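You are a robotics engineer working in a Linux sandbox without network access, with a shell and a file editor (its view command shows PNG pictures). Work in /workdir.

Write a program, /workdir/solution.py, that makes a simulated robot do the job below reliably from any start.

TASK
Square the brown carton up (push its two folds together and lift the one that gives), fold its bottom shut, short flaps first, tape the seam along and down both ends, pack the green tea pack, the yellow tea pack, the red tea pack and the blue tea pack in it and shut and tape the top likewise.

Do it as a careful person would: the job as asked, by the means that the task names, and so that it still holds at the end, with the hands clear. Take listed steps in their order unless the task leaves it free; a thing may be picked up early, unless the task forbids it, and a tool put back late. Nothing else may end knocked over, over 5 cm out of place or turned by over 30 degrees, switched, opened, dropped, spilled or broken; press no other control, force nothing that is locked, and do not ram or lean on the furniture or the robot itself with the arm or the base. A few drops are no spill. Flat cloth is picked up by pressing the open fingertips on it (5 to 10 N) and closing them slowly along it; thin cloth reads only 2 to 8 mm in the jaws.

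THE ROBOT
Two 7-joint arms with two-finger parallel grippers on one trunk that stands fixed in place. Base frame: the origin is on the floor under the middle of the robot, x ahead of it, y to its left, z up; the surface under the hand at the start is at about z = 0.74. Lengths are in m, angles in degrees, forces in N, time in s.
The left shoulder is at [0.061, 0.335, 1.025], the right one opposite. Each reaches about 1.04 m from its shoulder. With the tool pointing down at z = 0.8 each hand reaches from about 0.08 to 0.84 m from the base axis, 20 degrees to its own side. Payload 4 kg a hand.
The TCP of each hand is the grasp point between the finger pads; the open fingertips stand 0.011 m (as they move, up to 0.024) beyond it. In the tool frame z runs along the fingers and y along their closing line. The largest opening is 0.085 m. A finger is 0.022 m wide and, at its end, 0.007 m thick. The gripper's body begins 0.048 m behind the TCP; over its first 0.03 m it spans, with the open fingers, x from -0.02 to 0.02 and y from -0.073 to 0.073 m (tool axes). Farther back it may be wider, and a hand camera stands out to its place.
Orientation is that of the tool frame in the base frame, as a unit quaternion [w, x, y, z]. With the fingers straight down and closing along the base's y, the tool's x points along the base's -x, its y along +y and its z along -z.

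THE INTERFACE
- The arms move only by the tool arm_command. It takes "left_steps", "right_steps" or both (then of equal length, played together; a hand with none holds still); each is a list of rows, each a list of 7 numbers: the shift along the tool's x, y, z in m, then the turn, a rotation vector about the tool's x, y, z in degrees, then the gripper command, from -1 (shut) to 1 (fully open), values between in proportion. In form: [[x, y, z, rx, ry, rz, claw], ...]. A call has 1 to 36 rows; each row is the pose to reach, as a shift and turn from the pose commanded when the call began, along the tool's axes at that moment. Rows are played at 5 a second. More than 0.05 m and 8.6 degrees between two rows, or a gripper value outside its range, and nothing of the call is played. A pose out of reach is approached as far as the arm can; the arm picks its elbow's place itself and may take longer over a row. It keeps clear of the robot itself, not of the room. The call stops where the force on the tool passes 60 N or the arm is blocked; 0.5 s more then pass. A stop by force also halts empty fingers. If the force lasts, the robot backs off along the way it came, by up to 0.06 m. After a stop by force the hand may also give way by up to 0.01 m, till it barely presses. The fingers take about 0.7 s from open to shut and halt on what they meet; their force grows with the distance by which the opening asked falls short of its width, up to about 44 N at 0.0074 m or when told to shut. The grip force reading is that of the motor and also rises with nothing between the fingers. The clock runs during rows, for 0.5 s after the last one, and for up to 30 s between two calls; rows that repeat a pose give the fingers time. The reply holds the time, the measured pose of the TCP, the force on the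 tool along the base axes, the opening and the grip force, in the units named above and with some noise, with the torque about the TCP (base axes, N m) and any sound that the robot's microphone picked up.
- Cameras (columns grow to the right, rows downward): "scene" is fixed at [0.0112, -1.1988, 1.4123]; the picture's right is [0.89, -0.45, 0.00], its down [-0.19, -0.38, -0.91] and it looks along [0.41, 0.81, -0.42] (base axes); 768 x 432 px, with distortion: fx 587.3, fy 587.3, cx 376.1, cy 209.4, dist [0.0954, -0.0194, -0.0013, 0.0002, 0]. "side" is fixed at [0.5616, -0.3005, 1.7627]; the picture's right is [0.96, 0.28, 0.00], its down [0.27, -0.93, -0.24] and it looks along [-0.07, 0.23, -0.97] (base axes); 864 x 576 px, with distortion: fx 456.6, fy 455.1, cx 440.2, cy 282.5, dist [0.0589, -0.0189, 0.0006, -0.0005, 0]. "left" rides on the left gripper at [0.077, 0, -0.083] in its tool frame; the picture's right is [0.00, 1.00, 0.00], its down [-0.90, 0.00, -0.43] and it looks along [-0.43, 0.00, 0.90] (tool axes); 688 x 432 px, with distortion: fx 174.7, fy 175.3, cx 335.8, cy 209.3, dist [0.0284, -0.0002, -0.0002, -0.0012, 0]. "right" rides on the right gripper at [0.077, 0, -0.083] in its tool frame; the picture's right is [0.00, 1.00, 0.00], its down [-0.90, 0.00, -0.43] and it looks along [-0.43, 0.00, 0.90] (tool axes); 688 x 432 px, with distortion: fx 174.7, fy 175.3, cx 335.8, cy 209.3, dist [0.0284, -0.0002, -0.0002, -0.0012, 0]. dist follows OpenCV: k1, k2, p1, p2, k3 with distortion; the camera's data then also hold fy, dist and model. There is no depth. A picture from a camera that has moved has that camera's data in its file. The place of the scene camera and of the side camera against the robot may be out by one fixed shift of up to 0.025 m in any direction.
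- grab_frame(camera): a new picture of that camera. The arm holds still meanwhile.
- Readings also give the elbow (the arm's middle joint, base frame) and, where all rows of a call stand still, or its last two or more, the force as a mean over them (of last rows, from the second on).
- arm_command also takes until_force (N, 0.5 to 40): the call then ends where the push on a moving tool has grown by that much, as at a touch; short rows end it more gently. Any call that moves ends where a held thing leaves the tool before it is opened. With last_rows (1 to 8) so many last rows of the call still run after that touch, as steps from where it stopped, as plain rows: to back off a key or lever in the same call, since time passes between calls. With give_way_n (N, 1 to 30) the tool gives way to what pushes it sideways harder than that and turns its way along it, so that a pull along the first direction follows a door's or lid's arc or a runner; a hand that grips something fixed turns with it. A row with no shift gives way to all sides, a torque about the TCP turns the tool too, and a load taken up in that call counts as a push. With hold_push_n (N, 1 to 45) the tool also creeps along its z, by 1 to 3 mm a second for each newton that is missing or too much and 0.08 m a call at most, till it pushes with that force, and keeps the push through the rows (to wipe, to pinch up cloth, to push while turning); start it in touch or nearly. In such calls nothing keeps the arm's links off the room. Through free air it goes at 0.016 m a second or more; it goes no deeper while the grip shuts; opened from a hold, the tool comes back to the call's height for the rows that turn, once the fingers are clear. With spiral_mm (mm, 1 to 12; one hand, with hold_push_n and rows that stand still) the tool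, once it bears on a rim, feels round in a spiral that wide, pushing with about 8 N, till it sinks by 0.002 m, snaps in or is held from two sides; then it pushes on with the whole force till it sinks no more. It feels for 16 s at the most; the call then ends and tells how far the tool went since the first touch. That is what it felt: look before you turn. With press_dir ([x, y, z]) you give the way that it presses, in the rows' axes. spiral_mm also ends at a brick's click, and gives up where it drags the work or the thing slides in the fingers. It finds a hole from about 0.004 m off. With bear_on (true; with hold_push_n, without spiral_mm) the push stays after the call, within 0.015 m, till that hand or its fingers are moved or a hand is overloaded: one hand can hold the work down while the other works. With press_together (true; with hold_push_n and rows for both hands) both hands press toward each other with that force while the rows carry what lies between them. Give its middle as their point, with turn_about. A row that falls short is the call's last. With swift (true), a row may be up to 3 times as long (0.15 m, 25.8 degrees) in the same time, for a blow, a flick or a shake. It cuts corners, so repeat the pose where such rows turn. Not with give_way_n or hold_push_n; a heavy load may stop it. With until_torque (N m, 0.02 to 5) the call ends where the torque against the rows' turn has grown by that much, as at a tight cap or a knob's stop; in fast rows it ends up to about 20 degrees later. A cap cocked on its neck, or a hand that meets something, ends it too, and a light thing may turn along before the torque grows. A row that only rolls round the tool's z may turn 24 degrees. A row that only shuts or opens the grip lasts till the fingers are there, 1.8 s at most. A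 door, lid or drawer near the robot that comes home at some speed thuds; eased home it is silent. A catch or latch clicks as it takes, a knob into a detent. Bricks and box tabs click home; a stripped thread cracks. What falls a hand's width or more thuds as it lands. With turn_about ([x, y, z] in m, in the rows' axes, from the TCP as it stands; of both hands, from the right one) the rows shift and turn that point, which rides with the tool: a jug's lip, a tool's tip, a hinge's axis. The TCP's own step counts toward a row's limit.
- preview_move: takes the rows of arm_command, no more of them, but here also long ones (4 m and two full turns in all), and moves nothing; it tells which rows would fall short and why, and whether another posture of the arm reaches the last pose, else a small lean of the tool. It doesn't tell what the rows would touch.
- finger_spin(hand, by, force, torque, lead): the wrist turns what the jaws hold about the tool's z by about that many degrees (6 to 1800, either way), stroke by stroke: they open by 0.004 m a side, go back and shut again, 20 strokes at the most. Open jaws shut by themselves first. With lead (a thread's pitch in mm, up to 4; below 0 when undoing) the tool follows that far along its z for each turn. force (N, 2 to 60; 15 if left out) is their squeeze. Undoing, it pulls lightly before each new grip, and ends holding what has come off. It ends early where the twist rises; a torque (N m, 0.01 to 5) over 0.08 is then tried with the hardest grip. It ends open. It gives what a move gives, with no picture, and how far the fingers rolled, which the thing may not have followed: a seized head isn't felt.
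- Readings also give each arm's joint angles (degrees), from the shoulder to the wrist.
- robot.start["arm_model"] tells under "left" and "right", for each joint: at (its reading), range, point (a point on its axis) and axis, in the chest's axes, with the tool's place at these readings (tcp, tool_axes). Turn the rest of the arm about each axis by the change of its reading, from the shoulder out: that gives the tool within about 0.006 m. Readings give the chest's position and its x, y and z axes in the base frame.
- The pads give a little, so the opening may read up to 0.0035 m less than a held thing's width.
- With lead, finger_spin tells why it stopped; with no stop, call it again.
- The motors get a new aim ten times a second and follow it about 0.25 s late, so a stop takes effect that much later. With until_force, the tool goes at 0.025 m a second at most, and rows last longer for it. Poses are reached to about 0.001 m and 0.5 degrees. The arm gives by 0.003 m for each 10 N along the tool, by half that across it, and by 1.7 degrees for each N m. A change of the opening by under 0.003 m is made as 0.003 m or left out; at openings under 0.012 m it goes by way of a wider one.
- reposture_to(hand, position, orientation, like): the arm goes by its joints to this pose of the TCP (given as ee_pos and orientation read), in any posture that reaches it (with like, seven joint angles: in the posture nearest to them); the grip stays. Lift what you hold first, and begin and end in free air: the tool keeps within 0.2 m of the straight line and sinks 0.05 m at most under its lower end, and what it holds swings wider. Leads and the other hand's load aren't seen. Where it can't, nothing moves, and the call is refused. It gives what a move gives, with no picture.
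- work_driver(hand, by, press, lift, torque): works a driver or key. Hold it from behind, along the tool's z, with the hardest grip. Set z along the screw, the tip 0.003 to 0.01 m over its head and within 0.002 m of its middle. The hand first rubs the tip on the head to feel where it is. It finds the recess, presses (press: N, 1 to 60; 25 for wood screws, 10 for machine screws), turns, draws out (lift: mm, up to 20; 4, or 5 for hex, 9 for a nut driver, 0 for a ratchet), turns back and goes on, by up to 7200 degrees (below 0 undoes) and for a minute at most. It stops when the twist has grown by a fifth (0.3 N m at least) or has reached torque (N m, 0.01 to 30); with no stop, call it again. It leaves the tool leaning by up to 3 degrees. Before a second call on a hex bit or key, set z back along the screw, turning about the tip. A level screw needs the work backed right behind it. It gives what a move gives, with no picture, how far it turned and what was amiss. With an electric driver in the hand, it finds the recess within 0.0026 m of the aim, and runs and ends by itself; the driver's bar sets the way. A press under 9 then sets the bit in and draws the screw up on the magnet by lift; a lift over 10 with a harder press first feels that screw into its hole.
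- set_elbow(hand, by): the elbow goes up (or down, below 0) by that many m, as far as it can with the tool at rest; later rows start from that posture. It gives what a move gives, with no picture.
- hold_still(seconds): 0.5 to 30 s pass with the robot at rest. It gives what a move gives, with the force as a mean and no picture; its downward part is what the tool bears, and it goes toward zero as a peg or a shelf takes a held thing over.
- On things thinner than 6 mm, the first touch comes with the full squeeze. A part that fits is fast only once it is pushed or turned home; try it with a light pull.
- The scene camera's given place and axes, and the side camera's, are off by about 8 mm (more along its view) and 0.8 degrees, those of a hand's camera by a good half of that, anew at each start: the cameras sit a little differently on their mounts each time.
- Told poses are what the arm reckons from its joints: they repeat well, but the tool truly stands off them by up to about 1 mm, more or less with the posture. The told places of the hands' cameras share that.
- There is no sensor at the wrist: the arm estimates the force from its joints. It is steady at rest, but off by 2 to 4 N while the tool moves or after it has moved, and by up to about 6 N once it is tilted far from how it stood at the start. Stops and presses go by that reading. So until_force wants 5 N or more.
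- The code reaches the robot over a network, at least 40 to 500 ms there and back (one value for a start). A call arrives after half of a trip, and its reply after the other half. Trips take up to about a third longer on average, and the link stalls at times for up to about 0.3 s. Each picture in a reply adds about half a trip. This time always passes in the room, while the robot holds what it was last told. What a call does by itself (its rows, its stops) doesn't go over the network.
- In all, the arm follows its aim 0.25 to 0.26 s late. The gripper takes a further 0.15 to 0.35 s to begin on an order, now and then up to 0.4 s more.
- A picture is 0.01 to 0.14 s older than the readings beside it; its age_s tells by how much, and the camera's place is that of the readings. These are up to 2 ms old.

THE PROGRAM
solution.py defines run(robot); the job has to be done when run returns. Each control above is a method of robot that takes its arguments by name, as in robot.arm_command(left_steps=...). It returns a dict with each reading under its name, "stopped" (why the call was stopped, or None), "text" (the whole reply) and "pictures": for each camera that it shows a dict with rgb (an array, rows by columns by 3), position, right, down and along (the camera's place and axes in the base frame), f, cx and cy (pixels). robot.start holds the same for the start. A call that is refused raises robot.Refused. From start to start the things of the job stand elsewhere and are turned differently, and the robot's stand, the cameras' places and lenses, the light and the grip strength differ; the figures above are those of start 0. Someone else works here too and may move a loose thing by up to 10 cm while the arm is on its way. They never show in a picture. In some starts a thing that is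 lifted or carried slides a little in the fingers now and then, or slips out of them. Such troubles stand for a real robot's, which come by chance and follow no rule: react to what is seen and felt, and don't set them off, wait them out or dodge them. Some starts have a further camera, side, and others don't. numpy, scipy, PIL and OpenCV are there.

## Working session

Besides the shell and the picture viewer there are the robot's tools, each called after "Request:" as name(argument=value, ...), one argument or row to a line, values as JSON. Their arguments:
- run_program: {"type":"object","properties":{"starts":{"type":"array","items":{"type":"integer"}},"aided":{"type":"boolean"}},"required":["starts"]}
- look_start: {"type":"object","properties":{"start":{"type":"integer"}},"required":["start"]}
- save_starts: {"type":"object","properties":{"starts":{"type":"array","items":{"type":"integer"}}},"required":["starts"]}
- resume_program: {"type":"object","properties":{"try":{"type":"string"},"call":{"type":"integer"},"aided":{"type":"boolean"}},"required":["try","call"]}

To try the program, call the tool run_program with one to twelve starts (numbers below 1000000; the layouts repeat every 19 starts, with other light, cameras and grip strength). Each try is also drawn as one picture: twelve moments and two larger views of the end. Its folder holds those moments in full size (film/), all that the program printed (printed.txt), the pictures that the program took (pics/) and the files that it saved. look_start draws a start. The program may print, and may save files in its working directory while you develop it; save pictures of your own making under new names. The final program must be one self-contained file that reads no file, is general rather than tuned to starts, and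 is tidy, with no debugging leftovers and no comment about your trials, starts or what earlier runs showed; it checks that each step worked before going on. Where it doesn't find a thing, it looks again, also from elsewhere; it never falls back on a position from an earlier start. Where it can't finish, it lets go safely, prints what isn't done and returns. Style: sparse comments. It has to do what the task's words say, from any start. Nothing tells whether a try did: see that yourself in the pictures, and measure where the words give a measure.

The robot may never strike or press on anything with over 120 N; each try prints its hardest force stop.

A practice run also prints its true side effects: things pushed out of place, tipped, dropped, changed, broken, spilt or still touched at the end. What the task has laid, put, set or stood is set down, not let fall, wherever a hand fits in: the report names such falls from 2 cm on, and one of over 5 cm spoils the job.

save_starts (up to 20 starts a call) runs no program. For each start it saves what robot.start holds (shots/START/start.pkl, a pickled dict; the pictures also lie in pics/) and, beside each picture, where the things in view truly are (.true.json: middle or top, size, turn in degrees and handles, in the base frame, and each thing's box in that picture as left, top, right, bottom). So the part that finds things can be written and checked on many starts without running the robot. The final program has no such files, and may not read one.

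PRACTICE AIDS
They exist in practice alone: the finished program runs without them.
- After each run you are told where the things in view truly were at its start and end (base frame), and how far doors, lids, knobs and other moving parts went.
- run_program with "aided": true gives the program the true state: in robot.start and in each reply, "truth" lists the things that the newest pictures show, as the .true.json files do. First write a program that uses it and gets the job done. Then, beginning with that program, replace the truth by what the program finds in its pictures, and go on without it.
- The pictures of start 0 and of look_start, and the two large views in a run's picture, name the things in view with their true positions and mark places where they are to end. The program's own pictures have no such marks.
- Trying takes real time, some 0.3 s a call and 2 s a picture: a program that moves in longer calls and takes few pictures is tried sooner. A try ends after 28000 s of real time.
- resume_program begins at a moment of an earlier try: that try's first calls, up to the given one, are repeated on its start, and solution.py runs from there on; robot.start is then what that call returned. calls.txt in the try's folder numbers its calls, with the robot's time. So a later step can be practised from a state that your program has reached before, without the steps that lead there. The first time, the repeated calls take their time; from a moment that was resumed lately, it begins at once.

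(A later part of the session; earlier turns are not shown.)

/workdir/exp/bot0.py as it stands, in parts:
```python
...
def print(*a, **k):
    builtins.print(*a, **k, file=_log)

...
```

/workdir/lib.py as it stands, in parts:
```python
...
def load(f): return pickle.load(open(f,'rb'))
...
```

Request:
run_program(
  starts=[120,121,122,123,124,125,126],
)

```text
start 120: the program ran to its end; ended at 903 s after 422 calls; force stops 0; side effects: none; picture: runs/069_start120/film.png
truly, at the start (base frame, m): brown carton middle [0.386, -0.087, 0.742], turned -63.0 degrees; tea pack middle [0.391, 0.116, 0.78], turned -120.0 degrees; brown carton inside top [0.346, -0.108, 0.813], turned -63.0 degrees; tea pack middle [0.511, 0.087, 0.78], turned 50.0 degrees; tea pack middle [0.291, 0.179, 0.78], turned -124.0 degrees; tea pack middle [0.543, 0.206, 0.78], turned -74.0 degrees; brown carton back wall middle [0.45, -0.211, 0.751], turned to 178.0 degrees (shut 90.0, open 0.0); brown carton back top flap middle [0.527, -0.172, 0.751], turned to 0.0 degrees (shut 90.0, open 0.0); brown carton left wall middle [0.372, -0.06, 0.748], turned to 2.0 degrees (shut 90.0, open 0.0); brown carton right wall middle [0.464, -0.238, 0.744], turned to 2.0 degrees (shut 90.0, open 0.0); brown carton front top flap middle [0.463, -0.047, 0.742], turned to 0.0 degrees (shut 90.0, open 0.0); brown carton back bottom flap middle [0.374, -0.251, 0.751], turned to 0.0 degrees (shut 90.0, open 0.0); brown carton left top flap middle [0.445, -0.022, 0.748], turned to 0.0 degrees (shut 90.0, open 0.0); brown carton right top flap middle [0.537, -0.2, 0.744], turned to -0.0 degrees (shut 90.0, open 0.0); brown carton front bottom flap middle [0.309, -0.127, 0.742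], turned to 0.0 degrees (shut 90.0, open 0.0); brown carton left bottom flap middle [0.299, -0.098, 0.748], turned to 0.0 degrees (shut 90.0, open 0.0)
truly, at the end (base frame, m): brown carton middle [0.457, -0.261, 0.792], turned -150.0 degrees; tea pack middle [0.484, -0.202, 0.787], turned -150.0 degrees; brown carton inside top [0.421, -0.199, 0.748], turned -150.0 degrees; tea pack middle [0.395, -0.25, 0.787], turned 29.0 degrees; tea pack middle [0.45, -0.145, 0.787], turned 29.0 degrees; tea pack middle [0.363, -0.194, 0.787], turned 30.0 degrees; brown carton left top flap middle [0.478, -0.165, 0.839], turned to 90.0 degrees (shut 90.0, open 0.0); brown carton right top flap middle [0.364, -0.233, 0.839], turned to 90.0 degrees (shut 90.0, open 0.0); brown carton back top flap middle [0.403, -0.168, 0.843], turned to 90.3 degrees (shut 90.0, open 0.0); brown carton front top flap middle [0.439, -0.23, 0.843], turned to 90.3 degrees (shut 90.0, open 0.0); brown carton right wall middle [0.333, -0.25, 0.792], turned to 90.0 degrees (shut 90.0, open 0.0); brown carton left wall middle [0.509, -0.147, 0.792], turned to 90.0 degrees (shut 90.0, open 0.0); brown carton back wall middle [0.385, -0.137, 0.792], turned to 90.0 degrees (shut 90.0, open 0.0); brown carton left bottom flap middle [0.478, -0.165, 0.745], turned to 89.7 degrees (shut 90.0, open 0.0); brown carton back bottom flap middle [0.403, -0.168, 0.742], turned to 90.0 degrees (shut 90.0, open 0.0); brown carton front bottom flap middle [0.439, -0.23, 0.742], turned to 90.0 degrees (shut 90.0, open 0.0)
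truly, parts that move: brown carton back wall turns from 90 (shut) to 0 (open) degrees: 178 at the start, 45 to 178 on the way, 90 at the end; brown carton back top flap turns from 90 (shut) to 0 (open) degrees: 0 at the start, -0.5 to 90.3 on the way, 90.3 at the end; brown carton left wall turns from 90 (shut) to 0 (open) degrees: 2 at the start, 2 to 135 on the way, 90 at the end; brown carton right wall turns from 90 (shut) to 0 (open) degrees: 2 at the start, 2 to 135 on the way, 90 at the end; brown carton front top flap turns from 90 (shut) to 0 (open) degrees: 0 at the start, -1 to 90.3 on the way, 90.3 at the end; brown carton back bottom flap turns from 90 (shut) to 0 (open) degrees: 0 at the start, 0 to 90.3 on the way, 90 at the end; brown carton left top flap turns from 90 (shut) to 0 (open) degrees: 0 at the start, -5.1 to 90 on the way, 90 at the end; brown carton right top flap turns from 90 (shut) to 0 (open) degrees: -0 at the start, -3.9 to 90 on the way, 90 at the end
stow: the yellow tea pack is not where it was
stow: the blue tea pack is not in its place in the carton
The carton is packed and taped.

start 121: the program ran to its end; ended at 977 s after 452 calls; force stops 0; side effects: none; picture: runs/069_start121/film.png
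truly, at the start (base frame, m): brown carton middle [0.39, -0.14, 0.742], turned -86.0 degrees; tea pack middle [0.436, 0.027, 0.78], turned 42.0 degrees; brown carton inside top [0.346, -0.143, 0.813], turned -86.0 degrees; tea pack middle [0.563, 0.136, 0.78], turned 78.0 degrees; tea pack middle [0.562, 0.031, 0.78], turned -90.0 degrees; tea pack middle [0.331, 0.082, 0.78], turned 162.0 degrees; brown carton back wall middle [0.401, -0.279, 0.751], turned to 178.0 degrees (shut 90.0, open 0.0); brown carton back top flap middle [0.487, -0.272, 0.751], turned to 0.0 degrees (shut 90.0, open 0.0); brown carton left wall middle [0.388, -0.11, 0.748], turned to 2.0 degrees (shut 90.0, open 0.0); brown carton left top flap middle [0.47, -0.103, 0.748], turned to 0.0 degrees (shut 90.0, open 0.0); brown carton front top flap middle [0.477, -0.133, 0.742], turned to 0.0 degrees (shut 90.0, open 0.0); brown carton right wall middle [0.404, -0.309, 0.744], turned to 2.0 degrees (shut 90.0, open 0.0); brown carton back bottom flap middle [0.315, -0.286, 0.751], turned to 0.0 degrees (shut 90.0, open 0.0); brown carton right top flap middle [0.486, -0.303, 0.744], turned to -0.0 degrees (shut 90.0, open 0.0); brown carton left bottom flap middle [0.306, -0.116, 0.748], turned to 0.0 degrees (shut 90.0, open 0.0); brown carton front bottom flap middle [0.304, -0.146, 0.742], turned to 0.0 degrees (shut 90.0, open 0.0)
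truly, at the end (base frame, m): brown carton middle [0.452, -0.263, 0.792], turned -151.0 degrees; tea pack middle [0.479, -0.204, 0.787], turned 30.0 degrees; tea pack middle [0.39, -0.253, 0.787], turned 29.0 degrees; tea pack middle [0.447, -0.146, 0.787], turned 29.0 degrees; tea pack middle [0.362, -0.197, 0.787], turned 30.0 degrees; brown carton right top flap middle [0.359, -0.233, 0.839], turned to 90.0 degrees (shut 90.0, open 0.0); brown carton left top flap middle [0.475, -0.168, 0.839], turned to 90.0 degrees (shut 90.0, open 0.0); brown carton back top flap middle [0.399, -0.169, 0.843], turned to 90.3 degrees (shut 90.0, open 0.0); brown carton front top flap middle [0.435, -0.232, 0.843], turned to 90.3 degrees (shut 90.0, open 0.0); brown carton right wall middle [0.328, -0.25, 0.792], turned to 90.0 degrees (shut 90.0, open 0.0); brown carton left wall middle [0.506, -0.151, 0.792], turned to 90.0 degrees (shut 90.0, open 0.0); brown carton back wall middle [0.382, -0.138, 0.792], turned to 90.0 degrees (shut 90.0, open 0.0); brown carton left bottom flap middle [0.475, -0.168, 0.745], turned to 89.7 degrees (shut 90.0, open 0.0); brown carton back bottom flap middle [0.399, -0.169, 0.742], turned to 90.0 degrees (shut 90.0, open 0.0); brown carton front bottom flap middle [0.435, -0.232, 0.742], turned to 90.0 degrees (shut 90.0, open 0.0); carton leaflet middle [0.734, -0.183, 0.873], turned -86.0 degrees
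truly, parts that move: brown carton back wall turns from 90 (shut) to 0 (open) degrees: 178 at the start, 45 to 178 on the way, 90 at the end; brown carton back top flap turns from 90 (shut) to 0 (open) degrees: 0 at the start, 0 to 90.3 on the way, 90.3 at the end; brown carton left wall turns from 90 (shut) to 0 (open) degrees: 2 at the start, 2 to 135 on the way, 90 at the end; brown carton left top flap turns from 90 (shut) to 0 (open) degrees: 0 at the start, -4.9 to 90.3 on the way, 90 at the end; brown carton front top flap turns from 90 (shut) to 0 (open) degrees: 0 at the start, -1.3 to 90.3 on the way, 90.3 at the end; brown carton right wall turns from 90 (shut) to 0 (open) degrees: 2 at the start, 2 to 135 on the way, 90 at the end; brown carton back bottom flap turns from 90 (shut) to 0 (open) degrees: 0 at the start, 0 to 90.3 on the way, 90 at the end; brown carton right top flap turns from 90 (shut) to 0 (open) degrees: -0 at the start, -5.9 to 90.5 on the way, 90 at the end
tape: the tape gun slipped out of the fingers
The carton is packed and taped.

start 122: the program ran to its end; ended at 895 s after 444 calls; force stops 0; side effects: none; picture: runs/069_start122/film.png
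truly, at the start (base frame, m): brown carton middle [0.47, -0.116, 0.742], turned -56.0 degrees; tea pack middle [0.364, 0.209, 0.78], turned -108.0 degrees; brown carton inside top [0.433, -0.141, 0.813], turned -56.0 degrees; tea pack middle [0.483, 0.196, 0.78], turned -98.0 degrees; tea pack middle [0.405, 0.079, 0.78], turned 103.0 degrees; tea pack middle [0.581, 0.118, 0.78], turned 6.0 degrees; brown carton left bottom flap middle [0.385, -0.138, 0.748], turned to 0.0 degrees (shut 90.0, open 0.0); brown carton front bottom flap middle [0.399, -0.165, 0.742], turned to 0.0 degrees (shut 90.0, open 0.0); brown carton left wall middle [0.453, -0.091, 0.748], turned to 2.0 degrees (shut 90.0, open 0.0); brown carton back bottom flap middle [0.478, -0.28, 0.751], turned to 0.0 degrees (shut 90.0, open 0.0); brown carton back wall middle [0.549, -0.232, 0.751], turned to 178.0 degrees (shut 90.0, open 0.0); brown carton right bottom flap middle [0.498, -0.303, 0.744], turned to -0.0 degrees (shut 90.0, open 0.0); brown carton left top flap middle [0.521, -0.045, 0.748], turned to 0.0 degrees (shut 90.0, open 0.0); brown carton right wall middle [0.566, -0.257, 0.744], turned to 2.0 degrees (shut 90.0, open 0.0); brown carton front top flap middle [0.541, -0.067, 0.742], turned to 0.0 degrees (shut 90.0, open 0.0); brown carton back top flap middle [0.62, -0.183, 0.751], turned to 0.0 degrees (shut 90.0, open 0.0)
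truly, at the end (base frame, m): brown carton middle [0.476, -0.266, 0.792], turned -155.0 degrees; tea pack middle [0.507, -0.206, 0.787], turned -154.0 degrees; brown carton inside top [0.445, -0.201, 0.748], turned -155.0 degrees; tea pack middle [0.42, -0.252, 0.787], turned -154.0 degrees; tea pack middle [0.479, -0.146, 0.787], turned -155.0 degrees; tea pack middle [0.388, -0.19, 0.787], turned -154.0 degrees; brown carton left top flap middle [0.505, -0.172, 0.839], turned to 90.0 degrees (shut 90.0, open 0.0); brown carton right top flap middle [0.385, -0.229, 0.839], turned to 90.0 degrees (shut 90.0, open 0.0); brown carton back top flap middle [0.43, -0.168, 0.843], turned to 90.3 degrees (shut 90.0, open 0.0); brown carton front top flap middle [0.461, -0.233, 0.843], turned to 90.3 degrees (shut 90.0, open 0.0); brown carton right wall middle [0.353, -0.244, 0.792], turned to 89.9 degrees (shut 90.0, open 0.0); brown carton left wall middle [0.537, -0.157, 0.792], turned to 89.9 degrees (shut 90.0, open 0.0); brown carton back wall middle [0.414, -0.136, 0.792], turned to 90.1 degrees (shut 90.0, open 0.0); brown carton left bottom flap middle [0.505, -0.172, 0.745], turned to 89.7 degrees (shut 90.0, open 0.0); brown carton back bottom flap middle [0.43, -0.168, 0.742], turned to 90.0 degrees (shut 90.0, open 0.0); brown carton front bottom flap middle [0.461, -0.233, 0.742], turned to 90.0 degrees (shut 90.0, open 0.0)
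truly, parts that move: brown carton left bottom flap turns from 90 (shut) to 0 (open) degrees: 0 at the start, 0 to 90 on the way, 89.7 at the end; brown carton front bottom flap turns from 90 (shut) to 0 (open) degrees: 0 at the start, -0.2 to 90.3 on the way, 90 at the end; brown carton left wall turns from 90 (shut) to 0 (open) degrees: 2 at the start, 2 to 135 on the way, 89.9 at the end; brown carton back bottom flap turns from 90 (shut) to 0 (open) degrees: 0 at the start, 0 to 90.3 on the way, 90 at the end; brown carton back wall turns from 90 (shut) to 0 (open) degrees: 178 at the start, 45 to 178 on the way, 90.1 at the end; brown carton right bottom flap turns from 90 (shut) to 0 (open) degrees: -0 at the start, -0 to 90 on the way, 89.7 at the end; brown carton left top flap turns from 90 (shut) to 0 (open) degrees: 0 at the start, -4 to 90 on the way, 90 at the end; brown carton right wall turns from 90 (shut) to 0 (open) degrees: 2 at the start, 2 to 135 on the way, 89.9 at the end
stow: the green tea pack slipped out of the fingers
stow: the blue tea pack slipped out of the fingers
The carton is packed and taped.

start 123: the program ran to its end; ended at 782 s after 401 calls; force stops 0; side effects: none; picture: runs/069_start123/film.png
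truly, at the start (base frame, m): brown carton middle [0.556, -0.137, 0.742], turned -115.0 degrees; tea pack middle [0.663, 0.195, 0.78], turned 174.0 degrees; brown carton inside top [0.515, -0.118, 0.813], turned -115.0 degrees; tea pack middle [0.409, 0.168, 0.78], turned 3.0 degrees; tea pack middle [0.558, 0.078, 0.78], turned -179.0 degrees; tea pack middle [0.56, 0.161, 0.78], turned -159.0 degrees; brown carton front bottom flap middle [0.477, -0.101, 0.742], turned to 0.0 degrees (shut 90.0, open 0.0); brown carton left bottom flap middle [0.493, -0.075, 0.748], turned to 0.0 degrees (shut 90.0, open 0.0); brown carton back bottom flap middle [0.419, -0.228, 0.751], turned to 0.0 degrees (shut 90.0, open 0.0); brown carton left wall middle [0.568, -0.109, 0.748], turned to 2.0 degrees (shut 90.0, open 0.0); brown carton right bottom flap middle [0.41, -0.257, 0.744], turned to -0.0 degrees (shut 90.0, open 0.0); brown carton back wall middle [0.498, -0.264, 0.751], turned to 178.0 degrees (shut 90.0, open 0.0); brown carton right wall middle [0.485, -0.291, 0.744], turned to 2.0 degrees (shut 90.0, open 0.0); brown carton left top flap middle [0.643, -0.143, 0.748], turned to 0.0 degrees (shut 90.0, open 0.0); brown carton front top flap middle [0.634, -0.172, 0.742], turned to 0.0 degrees (shut 90.0, open 0.0); brown carton back top flap middle [0.576, -0.3, 0.751], turned to 0.0 degrees (shut 90.0, open 0.0)
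truly, at the end (base frame, m): brown carton middle [0.52, -0.268, 0.792], turned -162.0 degrees; tea pack middle [0.558, -0.214, 0.787], turned -162.0 degrees; brown carton inside top [0.498, -0.2, 0.748], turned -162.0 degrees; tea pack middle [0.464, -0.246, 0.787], turned 17.0 degrees; tea pack middle [0.538, -0.153, 0.787], turned 18.0 degrees; tea pack middle [0.443, -0.184, 0.787], turned 18.0 degrees; brown carton left top flap middle [0.561, -0.179, 0.839], turned to 90.0 degrees (shut 90.0, open 0.0); brown carton right top flap middle [0.435, -0.221, 0.839], turned to 90.0 degrees (shut 90.0, open 0.0); brown carton back top flap middle [0.487, -0.166, 0.843], turned to 90.3 degrees (shut 90.0, open 0.0); brown carton front top flap middle [0.509, -0.235, 0.843], turned to 90.3 degrees (shut 90.0, open 0.0); brown carton right wall middle [0.401, -0.232, 0.792], turned to 89.9 degrees (shut 90.0, open 0.0); brown carton left wall middle [0.595, -0.168, 0.792], turned to 89.9 degrees (shut 90.0, open 0.0); brown carton back wall middle [0.475, -0.132, 0.792], turned to 90.1 degrees (shut 90.0, open 0.0); brown carton left bottom flap middle [0.561, -0.179, 0.745], turned to 89.7 degrees (shut 90.0, open 0.0); brown carton right bottom flap middle [0.435, -0.221, 0.745], turned to 89.7 degrees (shut 90.0, open 0.0); brown carton back bottom flap middle [0.487, -0.166, 0.742], turned to 90.0 degrees (shut 90.0, open 0.0)
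truly, parts that move: brown carton front bottom flap turns from 90 (shut) to 0 (open) degrees: 0 at the start, -0.4 to 90.3 on the way, 90 at the end; brown carton left bottom flap turns from 90 (shut) to 0 (open) degrees: 0 at the start, 0 to 90 on the way, 89.7 at the end; brown carton back bottom flap turns from 90 (shut) to 0 (open) degrees: 0 at the start, 0 to 90.3 on the way, 90 at the end; brown carton left wall turns from 90 (shut) to 0 (open) degrees: 2 at the start, 2 to 135 on the way, 89.9 at the end; brown carton right bottom flap turns from 90 (shut) to 0 (open) degrees: -0 at the start, -0 to 90 on the way, 89.7 at the end; brown carton back wall turns from 90 (shut) to 0 (open) degrees: 178 at the start, 45 to 178 on the way, 90.1 at the end; brown carton right wall turns from 90 (shut) to 0 (open) degrees: 2 at the start, 2 to 135 on the way, 89.9 at the end; brown carton left top flap turns from 90 (shut) to 0 (open) degrees: 0 at the start, -5.1 to 90 on the way, 90 at the end
The carton is packed and taped.

start 124: the program ran to its end; ended at 753 s after 402 calls; force stops 0; side effects: none; picture: runs/069_start124/film.png
truly, at the start (base frame, m): brown carton middle [0.398, -0.104, 0.742], turned -87.0 degrees; tea pack middle [0.385, 0.061, 0.78], turned 150.0 degrees; brown carton inside top [0.354, -0.106, 0.814], turned -87.0 degrees; tea pack middle [0.325, 0.158, 0.78], turned 108.0 degrees; tea pack middle [0.577, 0.077, 0.78], turned -155.0 degrees; tea pack middle [0.488, 0.126, 0.78], turned -97.0 degrees; brown carton back top flap middle [0.491, -0.239, 0.751], turned to 0.0 degrees (shut 90.0, open 0.0); brown carton back wall middle [0.405, -0.243, 0.751], turned to 178.0 degrees (shut 90.0, open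 0.0); brown carton front top flap middle [0.485, -0.099, 0.742], turned to -0.0 degrees (shut 90.0, open 0.0); brown carton left top flap middle [0.479, -0.07, 0.748], turned to 0.0 degrees (shut 90.0, open 0.0); brown carton left wall middle [0.397, -0.073, 0.748], turned to 2.0 degrees (shut 90.0, open 0.0); carton leaflet middle [0.79, -0.175, 0.873], turned -78.0 degrees; brown carton back bottom flap middle [0.319, -0.247, 0.751], turned to 0.0 degrees (shut 90.0, open 0.0); brown carton right bottom flap middle [0.324, -0.277, 0.744], turned to -0.0 degrees (shut 90.0, open 0.0); brown carton front bottom flap middle [0.312, -0.108, 0.742], turned to -0.0 degrees (shut 90.0, open 0.0); brown carton left bottom flap middle [0.315, -0.077, 0.748], turned to 0.0 degrees (shut 90.0, open 0.0)
truly, at the end (base frame, m): brown carton middle [0.455, -0.262, 0.792], turned -150.0 degrees; tea pack middle [0.48, -0.199, 0.787], turned -150.0 degrees; brown carton inside top [0.42, -0.199, 0.748], turned -150.0 degrees; tea pack middle [0.393, -0.25, 0.787], turned 30.0 degrees; tea pack middle [0.447, -0.143, 0.787], turned 29.0 degrees; tea pack middle [0.363, -0.196, 0.787], turned 30.0 degrees; brown carton left top flap middle [0.477, -0.166, 0.839], turned to 90.0 degrees (shut 90.0, open 0.0); brown carton right top flap middle [0.362, -0.232, 0.839], turned to 90.0 degrees (shut 90.0, open 0.0); brown carton back top flap middle [0.402, -0.168, 0.843], turned to 90.3 degrees (shut 90.0, open 0.0); brown carton front top flap middle [0.437, -0.231, 0.843], turned to 90.3 degrees (shut 90.0, open 0.0); brown carton left wall middle [0.508, -0.149, 0.792], turned to 89.9 degrees (shut 90.0, open 0.0); brown carton right wall middle [0.331, -0.249, 0.792], turned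 to 89.9 degrees (shut 90.0, open 0.0); brown carton back wall middle [0.384, -0.137, 0.792], turned to 90.1 degrees (shut 90.0, open 0.0); brown carton left bottom flap middle [0.477, -0.166, 0.745], turned to 89.7 degrees (shut 90.0, open 0.0); brown carton back bottom flap middle [0.402, -0.168, 0.742], turned to 90.0 degrees (shut 90.0, open 0.0); brown carton front bottom flap middle [0.437, -0.231, 0.742], turned to 90.0 degrees (shut 90.0, open 0.0)
truly, parts that move: brown carton back top flap turns from 90 (shut) to 0 (open) degrees: 0 at the start, -0.3 to 90.4 on the way, 90.3 at the end; brown carton back wall turns from 90 (shut) to 0 (open) degrees: 178 at the start, 45 to 178 on the way, 90.1 at the end; brown carton front top flap turns from 90 (shut) to 0 (open) degrees: -0 at the start, -0.6 to 90.3 on the way, 90.3 at the end; brown carton left top flap turns from 90 (shut) to 0 (open) degrees: 0 at the start, -1.5 to 90.1 on the way, 90 at the end; brown carton left wall turns from 90 (shut) to 0 (open) degrees: 2 at the start, 2 to 135 on the way, 89.9 at the end; brown carton back bottom flap turns from 90 (shut) to 0 (open) degrees: 0 at the start, 0 to 90.3 on the way, 90 at the end; brown carton right bottom flap turns from 90 (shut) to 0 (open) degrees: -0 at the start, -0 to 90 on the way, 89.7 at the end; brown carton front bottom flap turns from 90 (shut) to 0 (open) degrees: -0 at the start, -0.2 to 90.4 on the way, 90 at the end
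stow: the red tea pack is not where it was
The carton is packed and taped.

start 125: the program ran to its end; ended at 846 s after 362 calls; force stops 0; side effects: none; picture: runs/069_start125/film.png
truly, at the start (base frame, m): brown carton middle [0.481, -0.152, 0.742], turned -85.0 degrees; tea pack middle [0.387, 0.043, 0.78], turned -85.0 degrees; brown carton inside top [0.437, -0.156, 0.813], turned -85.0 degrees; tea pack middle [0.508, 0.137, 0.78], turned -33.0 degrees; tea pack middle [0.502, 0.027, 0.78], turned 35.0 degrees; tea pack middle [0.377, 0.143, 0.78], turned 168.0 degrees; brown carton back wall middle [0.493, -0.291, 0.751], turned to 178.0 degrees (shut 90.0, open 0.0); brown carton back top flap middle [0.579, -0.284, 0.751], turned to 0.0 degrees (shut 90.0, open 0.0); brown carton right wall middle [0.496, -0.322, 0.744], turned to 2.0 degrees (shut 90.0, open 0.0); brown carton back bottom flap middle [0.407, -0.299, 0.751], turned to 0.0 degrees (shut 90.0, open 0.0); brown carton left wall middle [0.479, -0.122, 0.748], turned to 2.0 degrees (shut 90.0, open 0.0); brown carton front top flap middle [0.567, -0.145, 0.742], turned to 0.0 degrees (shut 90.0, open 0.0); brown carton right top flap middle [0.578, -0.314, 0.744], turned to -0.0 degrees (shut 90.0, open 0.0); brown carton left top flap middle [0.561, -0.115, 0.748], turned to 0.0 degrees (shut 90.0, open 0.0); brown carton front bottom flap middle [0.395, -0.159, 0.742], turned to 0.0 degrees (shut 90.0, open 0.0); brown carton right bottom flap middle [0.414, -0.328, 0.744], turned to -0.0 degrees (shut 90.0, open 0.0)
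truly, at the end (base frame, m): brown carton middle [0.453, -0.263, 0.792], turned -151.0 degrees; tea pack middle [0.479, -0.202, 0.787], turned -151.0 degrees; brown carton inside top [0.418, -0.2, 0.748], turned -151.0 degrees; tea pack middle [0.394, -0.252, 0.787], turned 27.0 degrees; tea pack middle [0.445, -0.142, 0.787], turned -150.0 degrees; tea pack middle [0.36, -0.194, 0.787], turned 30.0 degrees; brown carton right top flap middle [0.36, -0.233, 0.839], turned to 90.0 degrees (shut 90.0, open 0.0); brown carton left top flap middle [0.476, -0.168, 0.839], turned to 90.0 degrees (shut 90.0, open 0.0); brown carton back top flap middle [0.4, -0.169, 0.843], turned to 90.3 degrees (shut 90.0, open 0.0); brown carton front top flap middle [0.436, -0.232, 0.843], turned to 90.3 degrees (shut 90.0, open 0.0); brown carton right wall middle [0.329, -0.25, 0.792], turned to 89.9 degrees (shut 90.0, open 0.0); brown carton left wall middle [0.507, -0.15, 0.792], turned to 89.9 degrees (shut 90.0, open 0.0); brown carton back wall middle [0.383, -0.138, 0.792], turned to 90.1 degrees (shut 90.0, open 0.0); brown carton left bottom flap middle [0.476, -0.168, 0.745], turned to 89.7 degrees (shut 90.0, open 0.0); brown carton back bottom flap middle [0.4, -0.169, 0.742], turned to 90.0 degrees (shut 90.0, open 0.0); brown carton front bottom flap middle [0.436, -0.232, 0.742], turned to 90.0 degrees (shut 90.0, open 0.0)
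truly, parts that move: brown carton back wall turns from 90 (shut) to 0 (open) degrees: 178 at the start, 45 to 178 on the way, 90.1 at the end; brown carton back top flap turns from 90 (shut) to 0 (open) degrees: 0 at the start, -0.3 to 90.4 on the way, 90.3 at the end; brown carton right wall turns from 90 (shut) to 0 (open) degrees: 2 at the start, 2 to 135 on the way, 89.9 at the end; brown carton back bottom flap turns from 90 (shut) to 0 (open) degrees: 0 at the start, 0 to 90.3 on the way, 90 at the end; brown carton left wall turns from 90 (shut) to 0 (open) degrees: 2 at the start, 2 to 135 on the way, 89.9 at the end; brown carton front top flap turns from 90 (shut) to 0 (open) degrees: 0 at the start, -0.3 to 90.3 on the way, 90.3 at the end; brown carton right top flap turns from 90 (shut) to 0 (open) degrees: -0 at the start, -4.4 to 90.6 on the way, 90 at the end; brown carton left top flap turns from 90 (shut) to 0 (open) degrees: 0 at the start, -4.6 to 91 on the way, 90 at the end
The carton is packed and taped.

start 126: the program ran to its end; ended at 952 s after 471 calls; force stops 0; side effects: none; picture: runs/069_start126/film.png
truly, at the start (base frame, m): brown carton middle [0.451, -0.168, 0.742], turned -110.0 degrees; tea pack middle [0.404, 0.16, 0.78], turned -157.0 degrees; brown carton inside top [0.409, -0.153, 0.813], turned -110.0 degrees; tea pack middle [0.3, 0.085, 0.78], turned -140.0 degrees; tea pack middle [0.564, 0.032, 0.78], turned 99.0 degrees; tea pack middle [0.621, 0.153, 0.78], turned -5.0 degrees; brown carton left wall middle [0.461, -0.14, 0.748], turned to 2.0 degrees (shut 90.0, open 0.0); brown carton left bottom flap middle [0.384, -0.112, 0.748], turned to 0.0 degrees (shut 90.0, open 0.0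); brown carton front bottom flap middle [0.37, -0.139, 0.742], turned to 0.0 degrees (shut 90.0, open 0.0); brown carton left top flap middle [0.539, -0.168, 0.748], turned to 0.0 degrees (shut 90.0, open 0.0); brown carton front top flap middle [0.532, -0.197, 0.742], turned to 0.0 degrees (shut 90.0, open 0.0); brown carton back wall middle [0.403, -0.3, 0.751], turned to 178.0 degrees (shut 90.0, open 0.0); brown carton back bottom flap middle [0.322, -0.271, 0.751], turned to 0.0 degrees (shut 90.0, open 0.0); brown carton back top flap middle [0.485, -0.329, 0.751], turned to 0.0 degrees (shut 90.0, open 0.0); brown carton right bottom flap middle [0.316, -0.3, 0.744], turned to -0.0 degrees (shut 90.0, open 0.0)
truly, at the end (base frame, m): brown carton middle [0.455, -0.262, 0.792], turned -150.0 degrees; tea pack middle [0.481, -0.204, 0.787], turned -150.0 degrees; brown carton inside top [0.419, -0.2, 0.748], turned -150.0 degrees; tea pack middle [0.394, -0.251, 0.787], turned -151.0 degrees; tea pack middle [0.448, -0.145, 0.787], turned -151.0 degrees; tea pack middle [0.36, -0.195, 0.787], turned -150.0 degrees; brown carton left top flap middle [0.477, -0.167, 0.839], turned to 90.0 degrees (shut 90.0, open 0.0); brown carton right top flap middle [0.362, -0.233, 0.839], turned to 90.0 degrees (shut 90.0, open 0.0); brown carton back top flap middle [0.401, -0.169, 0.843], turned to 90.3 degrees (shut 90.0, open 0.0); brown carton front top flap middle [0.437, -0.231, 0.843], turned to 90.3 degrees (shut 90.0, open 0.0); brown carton right wall middle [0.331, -0.251, 0.792], turned to 90.0 degrees (shut 90.0, open 0.0); brown carton left wall middle [0.508, -0.149, 0.792], turned to 90.0 degrees (shut 90.0, open 0.0); brown carton back wall middle [0.384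, -0.138, 0.792], turned to 90.0 degrees (shut 90.0, open 0.0); brown carton left bottom flap middle [0.477, -0.167, 0.745], turned to 89.7 degrees (shut 90.0, open 0.0); brown carton back bottom flap middle [0.401, -0.169, 0.742], turned to 90.0 degrees (shut 90.0, open 0.0); brown carton front bottom flap middle [0.437, -0.231, 0.742], turned to 90.0 degrees (shut 90.0, open 0.0)
truly, parts that move: brown carton left wall turns from 90 (shut) to 0 (open) degrees: 2 at the start, 2 to 135 on the way, 90 at the end; brown carton left bottom flap turns from 90 (shut) to 0 (open) degrees: 0 at the start, 0 to 90 on the way, 89.7 at the end; brown carton front bottom flap turns from 90 (shut) to 0 (open) degrees: 0 at the start, -0.2 to 90.4 on the way, 90 at the end; brown carton left top flap turns from 90 (shut) to 0 (open) degrees: 0 at the start, -3.7 to 90.4 on the way, 90 at the end; brown carton front top flap turns from 90 (shut) to 0 (open) degrees: 0 at the start, -1.2 to 90.3 on the way, 90.3 at the end; brown carton back wall turns from 90 (shut) to 0 (open) degrees: 178 at the start, 45 to 178 on the way, 90 at the end; brown carton back bottom flap turns from 90 (shut) to 0 (open) degrees: 0 at the start, 0 to 90.3 on the way, 90 at the end; brown carton back top flap turns from 90 (shut) to 0 (open) degrees: 0 at the start, -0.4 to 90.4 on the way, 90.3 at the end
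stow: the red tea pack slipped out of the fingers
tape: the tape gun slid in the fingers
The carton is packed and taped.
```

```bash
cd /workdir && ls runs/069_start121/pics | head -8; ls runs/069_start121/pics | wc -l; tail -12 runs/069_start121/calls.txt | cut -c1-200; cat runs/069_start121/pics/$(ls runs/069_start121/pics | grep json | tail -1) | head -c 700; grep -n "def tape_shown" -A22 solution.py
```

```text
000_left.json
000_left.png
000_right.json
000_right.png
000_scene.json
000_scene.png
000_side.json
000_side.png
164
441 961.4 s arm_command
442 962.8 s arm_command
443 963.9 s arm_command
444 965.4 s arm_command
445 970.6 s arm_command
446 971.7 s hold_still
447 971.9 s grab_frame
448 972.1 s grab_frame
449 973.1 s arm_command
450 974.7 s arm_command
451 975.6 s arm_command
452 976.5 s arm_command
{"position": [0.2744, -0.3537, 1.0161], "right": [-0.4796, 0.8551, 0.197], "down": [0.8291, 0.3681, 0.4207], "along": [0.2872, 0.3651, -0.8855], "f": 174.7, "cx": 335.8, "cy": 209.3, "fy": 175.3, "dist": [0.0284, -0.0002, -0.0002, -0.0012, 0], "model": "radial", "age_s": 0.119}913:def tape_shown(views, box):
914-    """Whether the seam's middle is more orange than the card beside it, all along and down both ends."""
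915-    F, solids, end = box.frame(), box_solids(box), HALF[0] + CARD / 2 + 0.001
916-
917-    def warmth(view, x, z, ys):
918-        pts = carry(F, [(x, s * y, z) for y in ys for s in (1, -1)])
919-        shown = view.shows(pts)
920-        for shape, T in solids:
921-            shown &= ~shape.hides(carry(inv(T), view.T[:3, 3]), carry(inv(T), pts))
922-        if shown.mean() < 0.5:
923-            return math.nan
924-        red, _, blue = np.median(view.sample(pts[shown]), 0) + 3.0
925-        return math.log(red / blue)
926-
927-    track = [(x, LID + 0.001) for x in np.linspace(-0.092, 0.092, 10)]
928-    track += [(s * end, z) for s in (1, -1) for z in (0.008, 0.024, 0.04)]
929-    middle, beside = np.linspace(0.002, 0.014, 4), np.linspace(0.036, 0.058, 6)
930-    return [any(warmth(view, x, z, middle) - warmth(view, x, z, beside) > 0.18 for view in views) for x, z in track]
931-
932-
933-def fit_pack(views, colour, T, reach=0.02, spin=45, others=()):
934-    M, score = search(views, pack_solids(colour, T), pose(T[:3, 3]), (reach, reach, 0, 0, 0, spin), others)
935-    return M @ T, score
```

```bash
cd /workdir && cat > tmp/seams.py <<'E'
import sys,glob,json,numpy as np,cv2
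rows=[]
for d in sorted(glob.glob(f'runs/0{sys.argv[1]}_*')):
    tiles=[]
    for j in sorted(glob.glob(d+'/pics/*_left.json')):
        c=json.load(open(j))
        if abs(c['right'][2]-0.197)<0.12 and abs(c['along'][2]+0.87)<0.03 or abs(abs(c['right'][2])-0.287)<0.01:
            n=int(j.split('/')[-1][:3]); 
            r=[k for k in (f'{d}/pics/{n+1:03d}_right',f'{d}/pics/{n-1:03d}_right') if glob.glob(k+'.json') and abs(abs(json.load(open(k+'.json'))['right'][2])-0.197)<0.01]
            if r:
                for p in (j[:-5],r[0]):
                    im=cv2.imread(p+'.png')[130:330,226:446]
                    im=cv2.resize(im,None,fx=1.35,fy=1.35,interpolation=cv2.INTER_CUBIC)
                    cv2.putText(im,d[-3:]+' '+p.split('/')[-1],(3,14),0,0.45,(0,255,255),1); tiles.append(im)
    print(d,len(tiles))
    tiles=(tiles+[tiles[0]*0]*4)[:4] if len(tiles)<=4 else tiles[:2]+tiles[-2:]
    rows.append(np.hstack(tiles))
cv2.imwrite('tmp/a.png',np.vstack(rows))
E
python3 tmp/seams.py 69
```

```text
runs/069_start120 4
runs/069_start121 4
runs/069_start122 4
runs/069_start123 4
runs/069_start124 4
runs/069_start125 4
runs/069_start126 4
```

View /workdir/tmp/a.png

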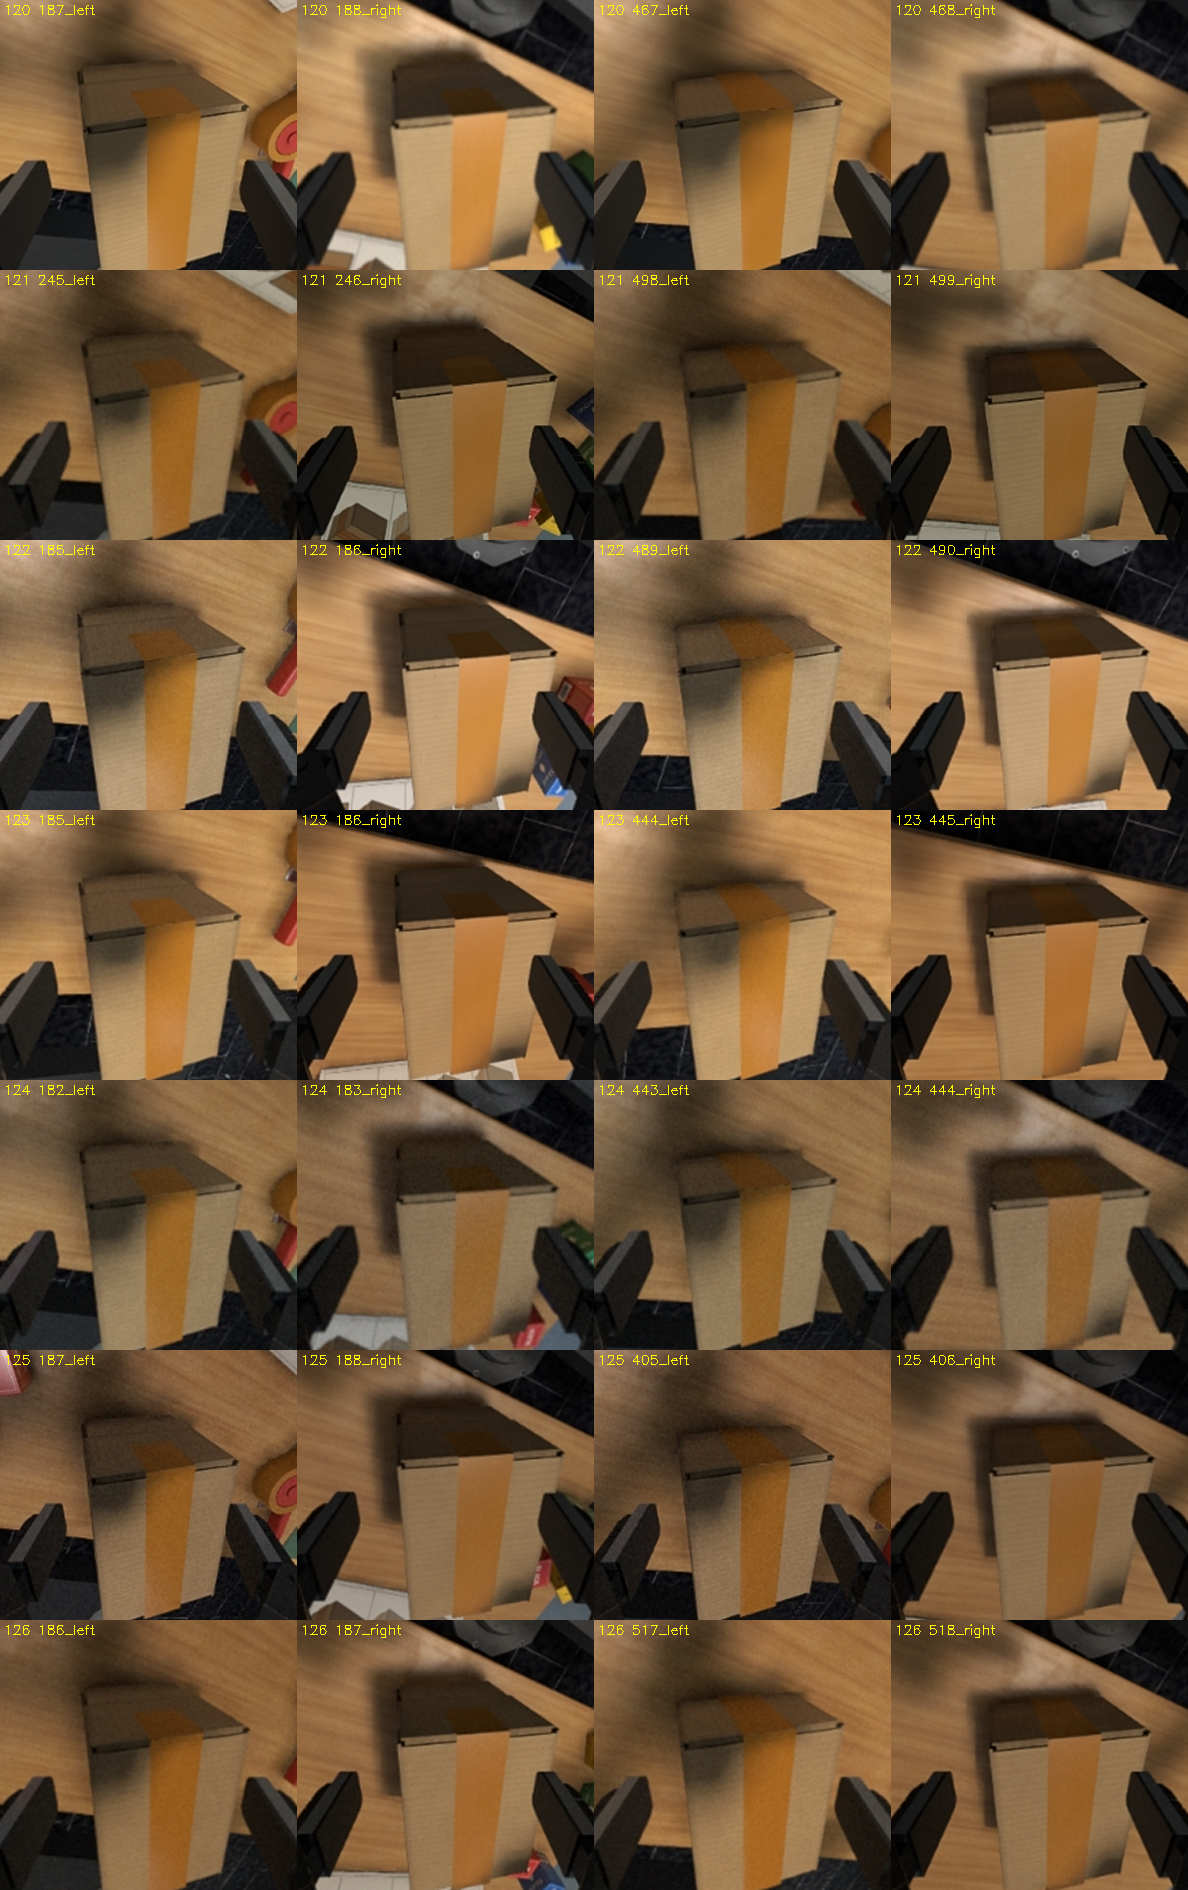

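```bash
cd /workdir && md5sum solution.py
```

```text
f127d9e9480d0792e791f564da52bede  solution.py
```

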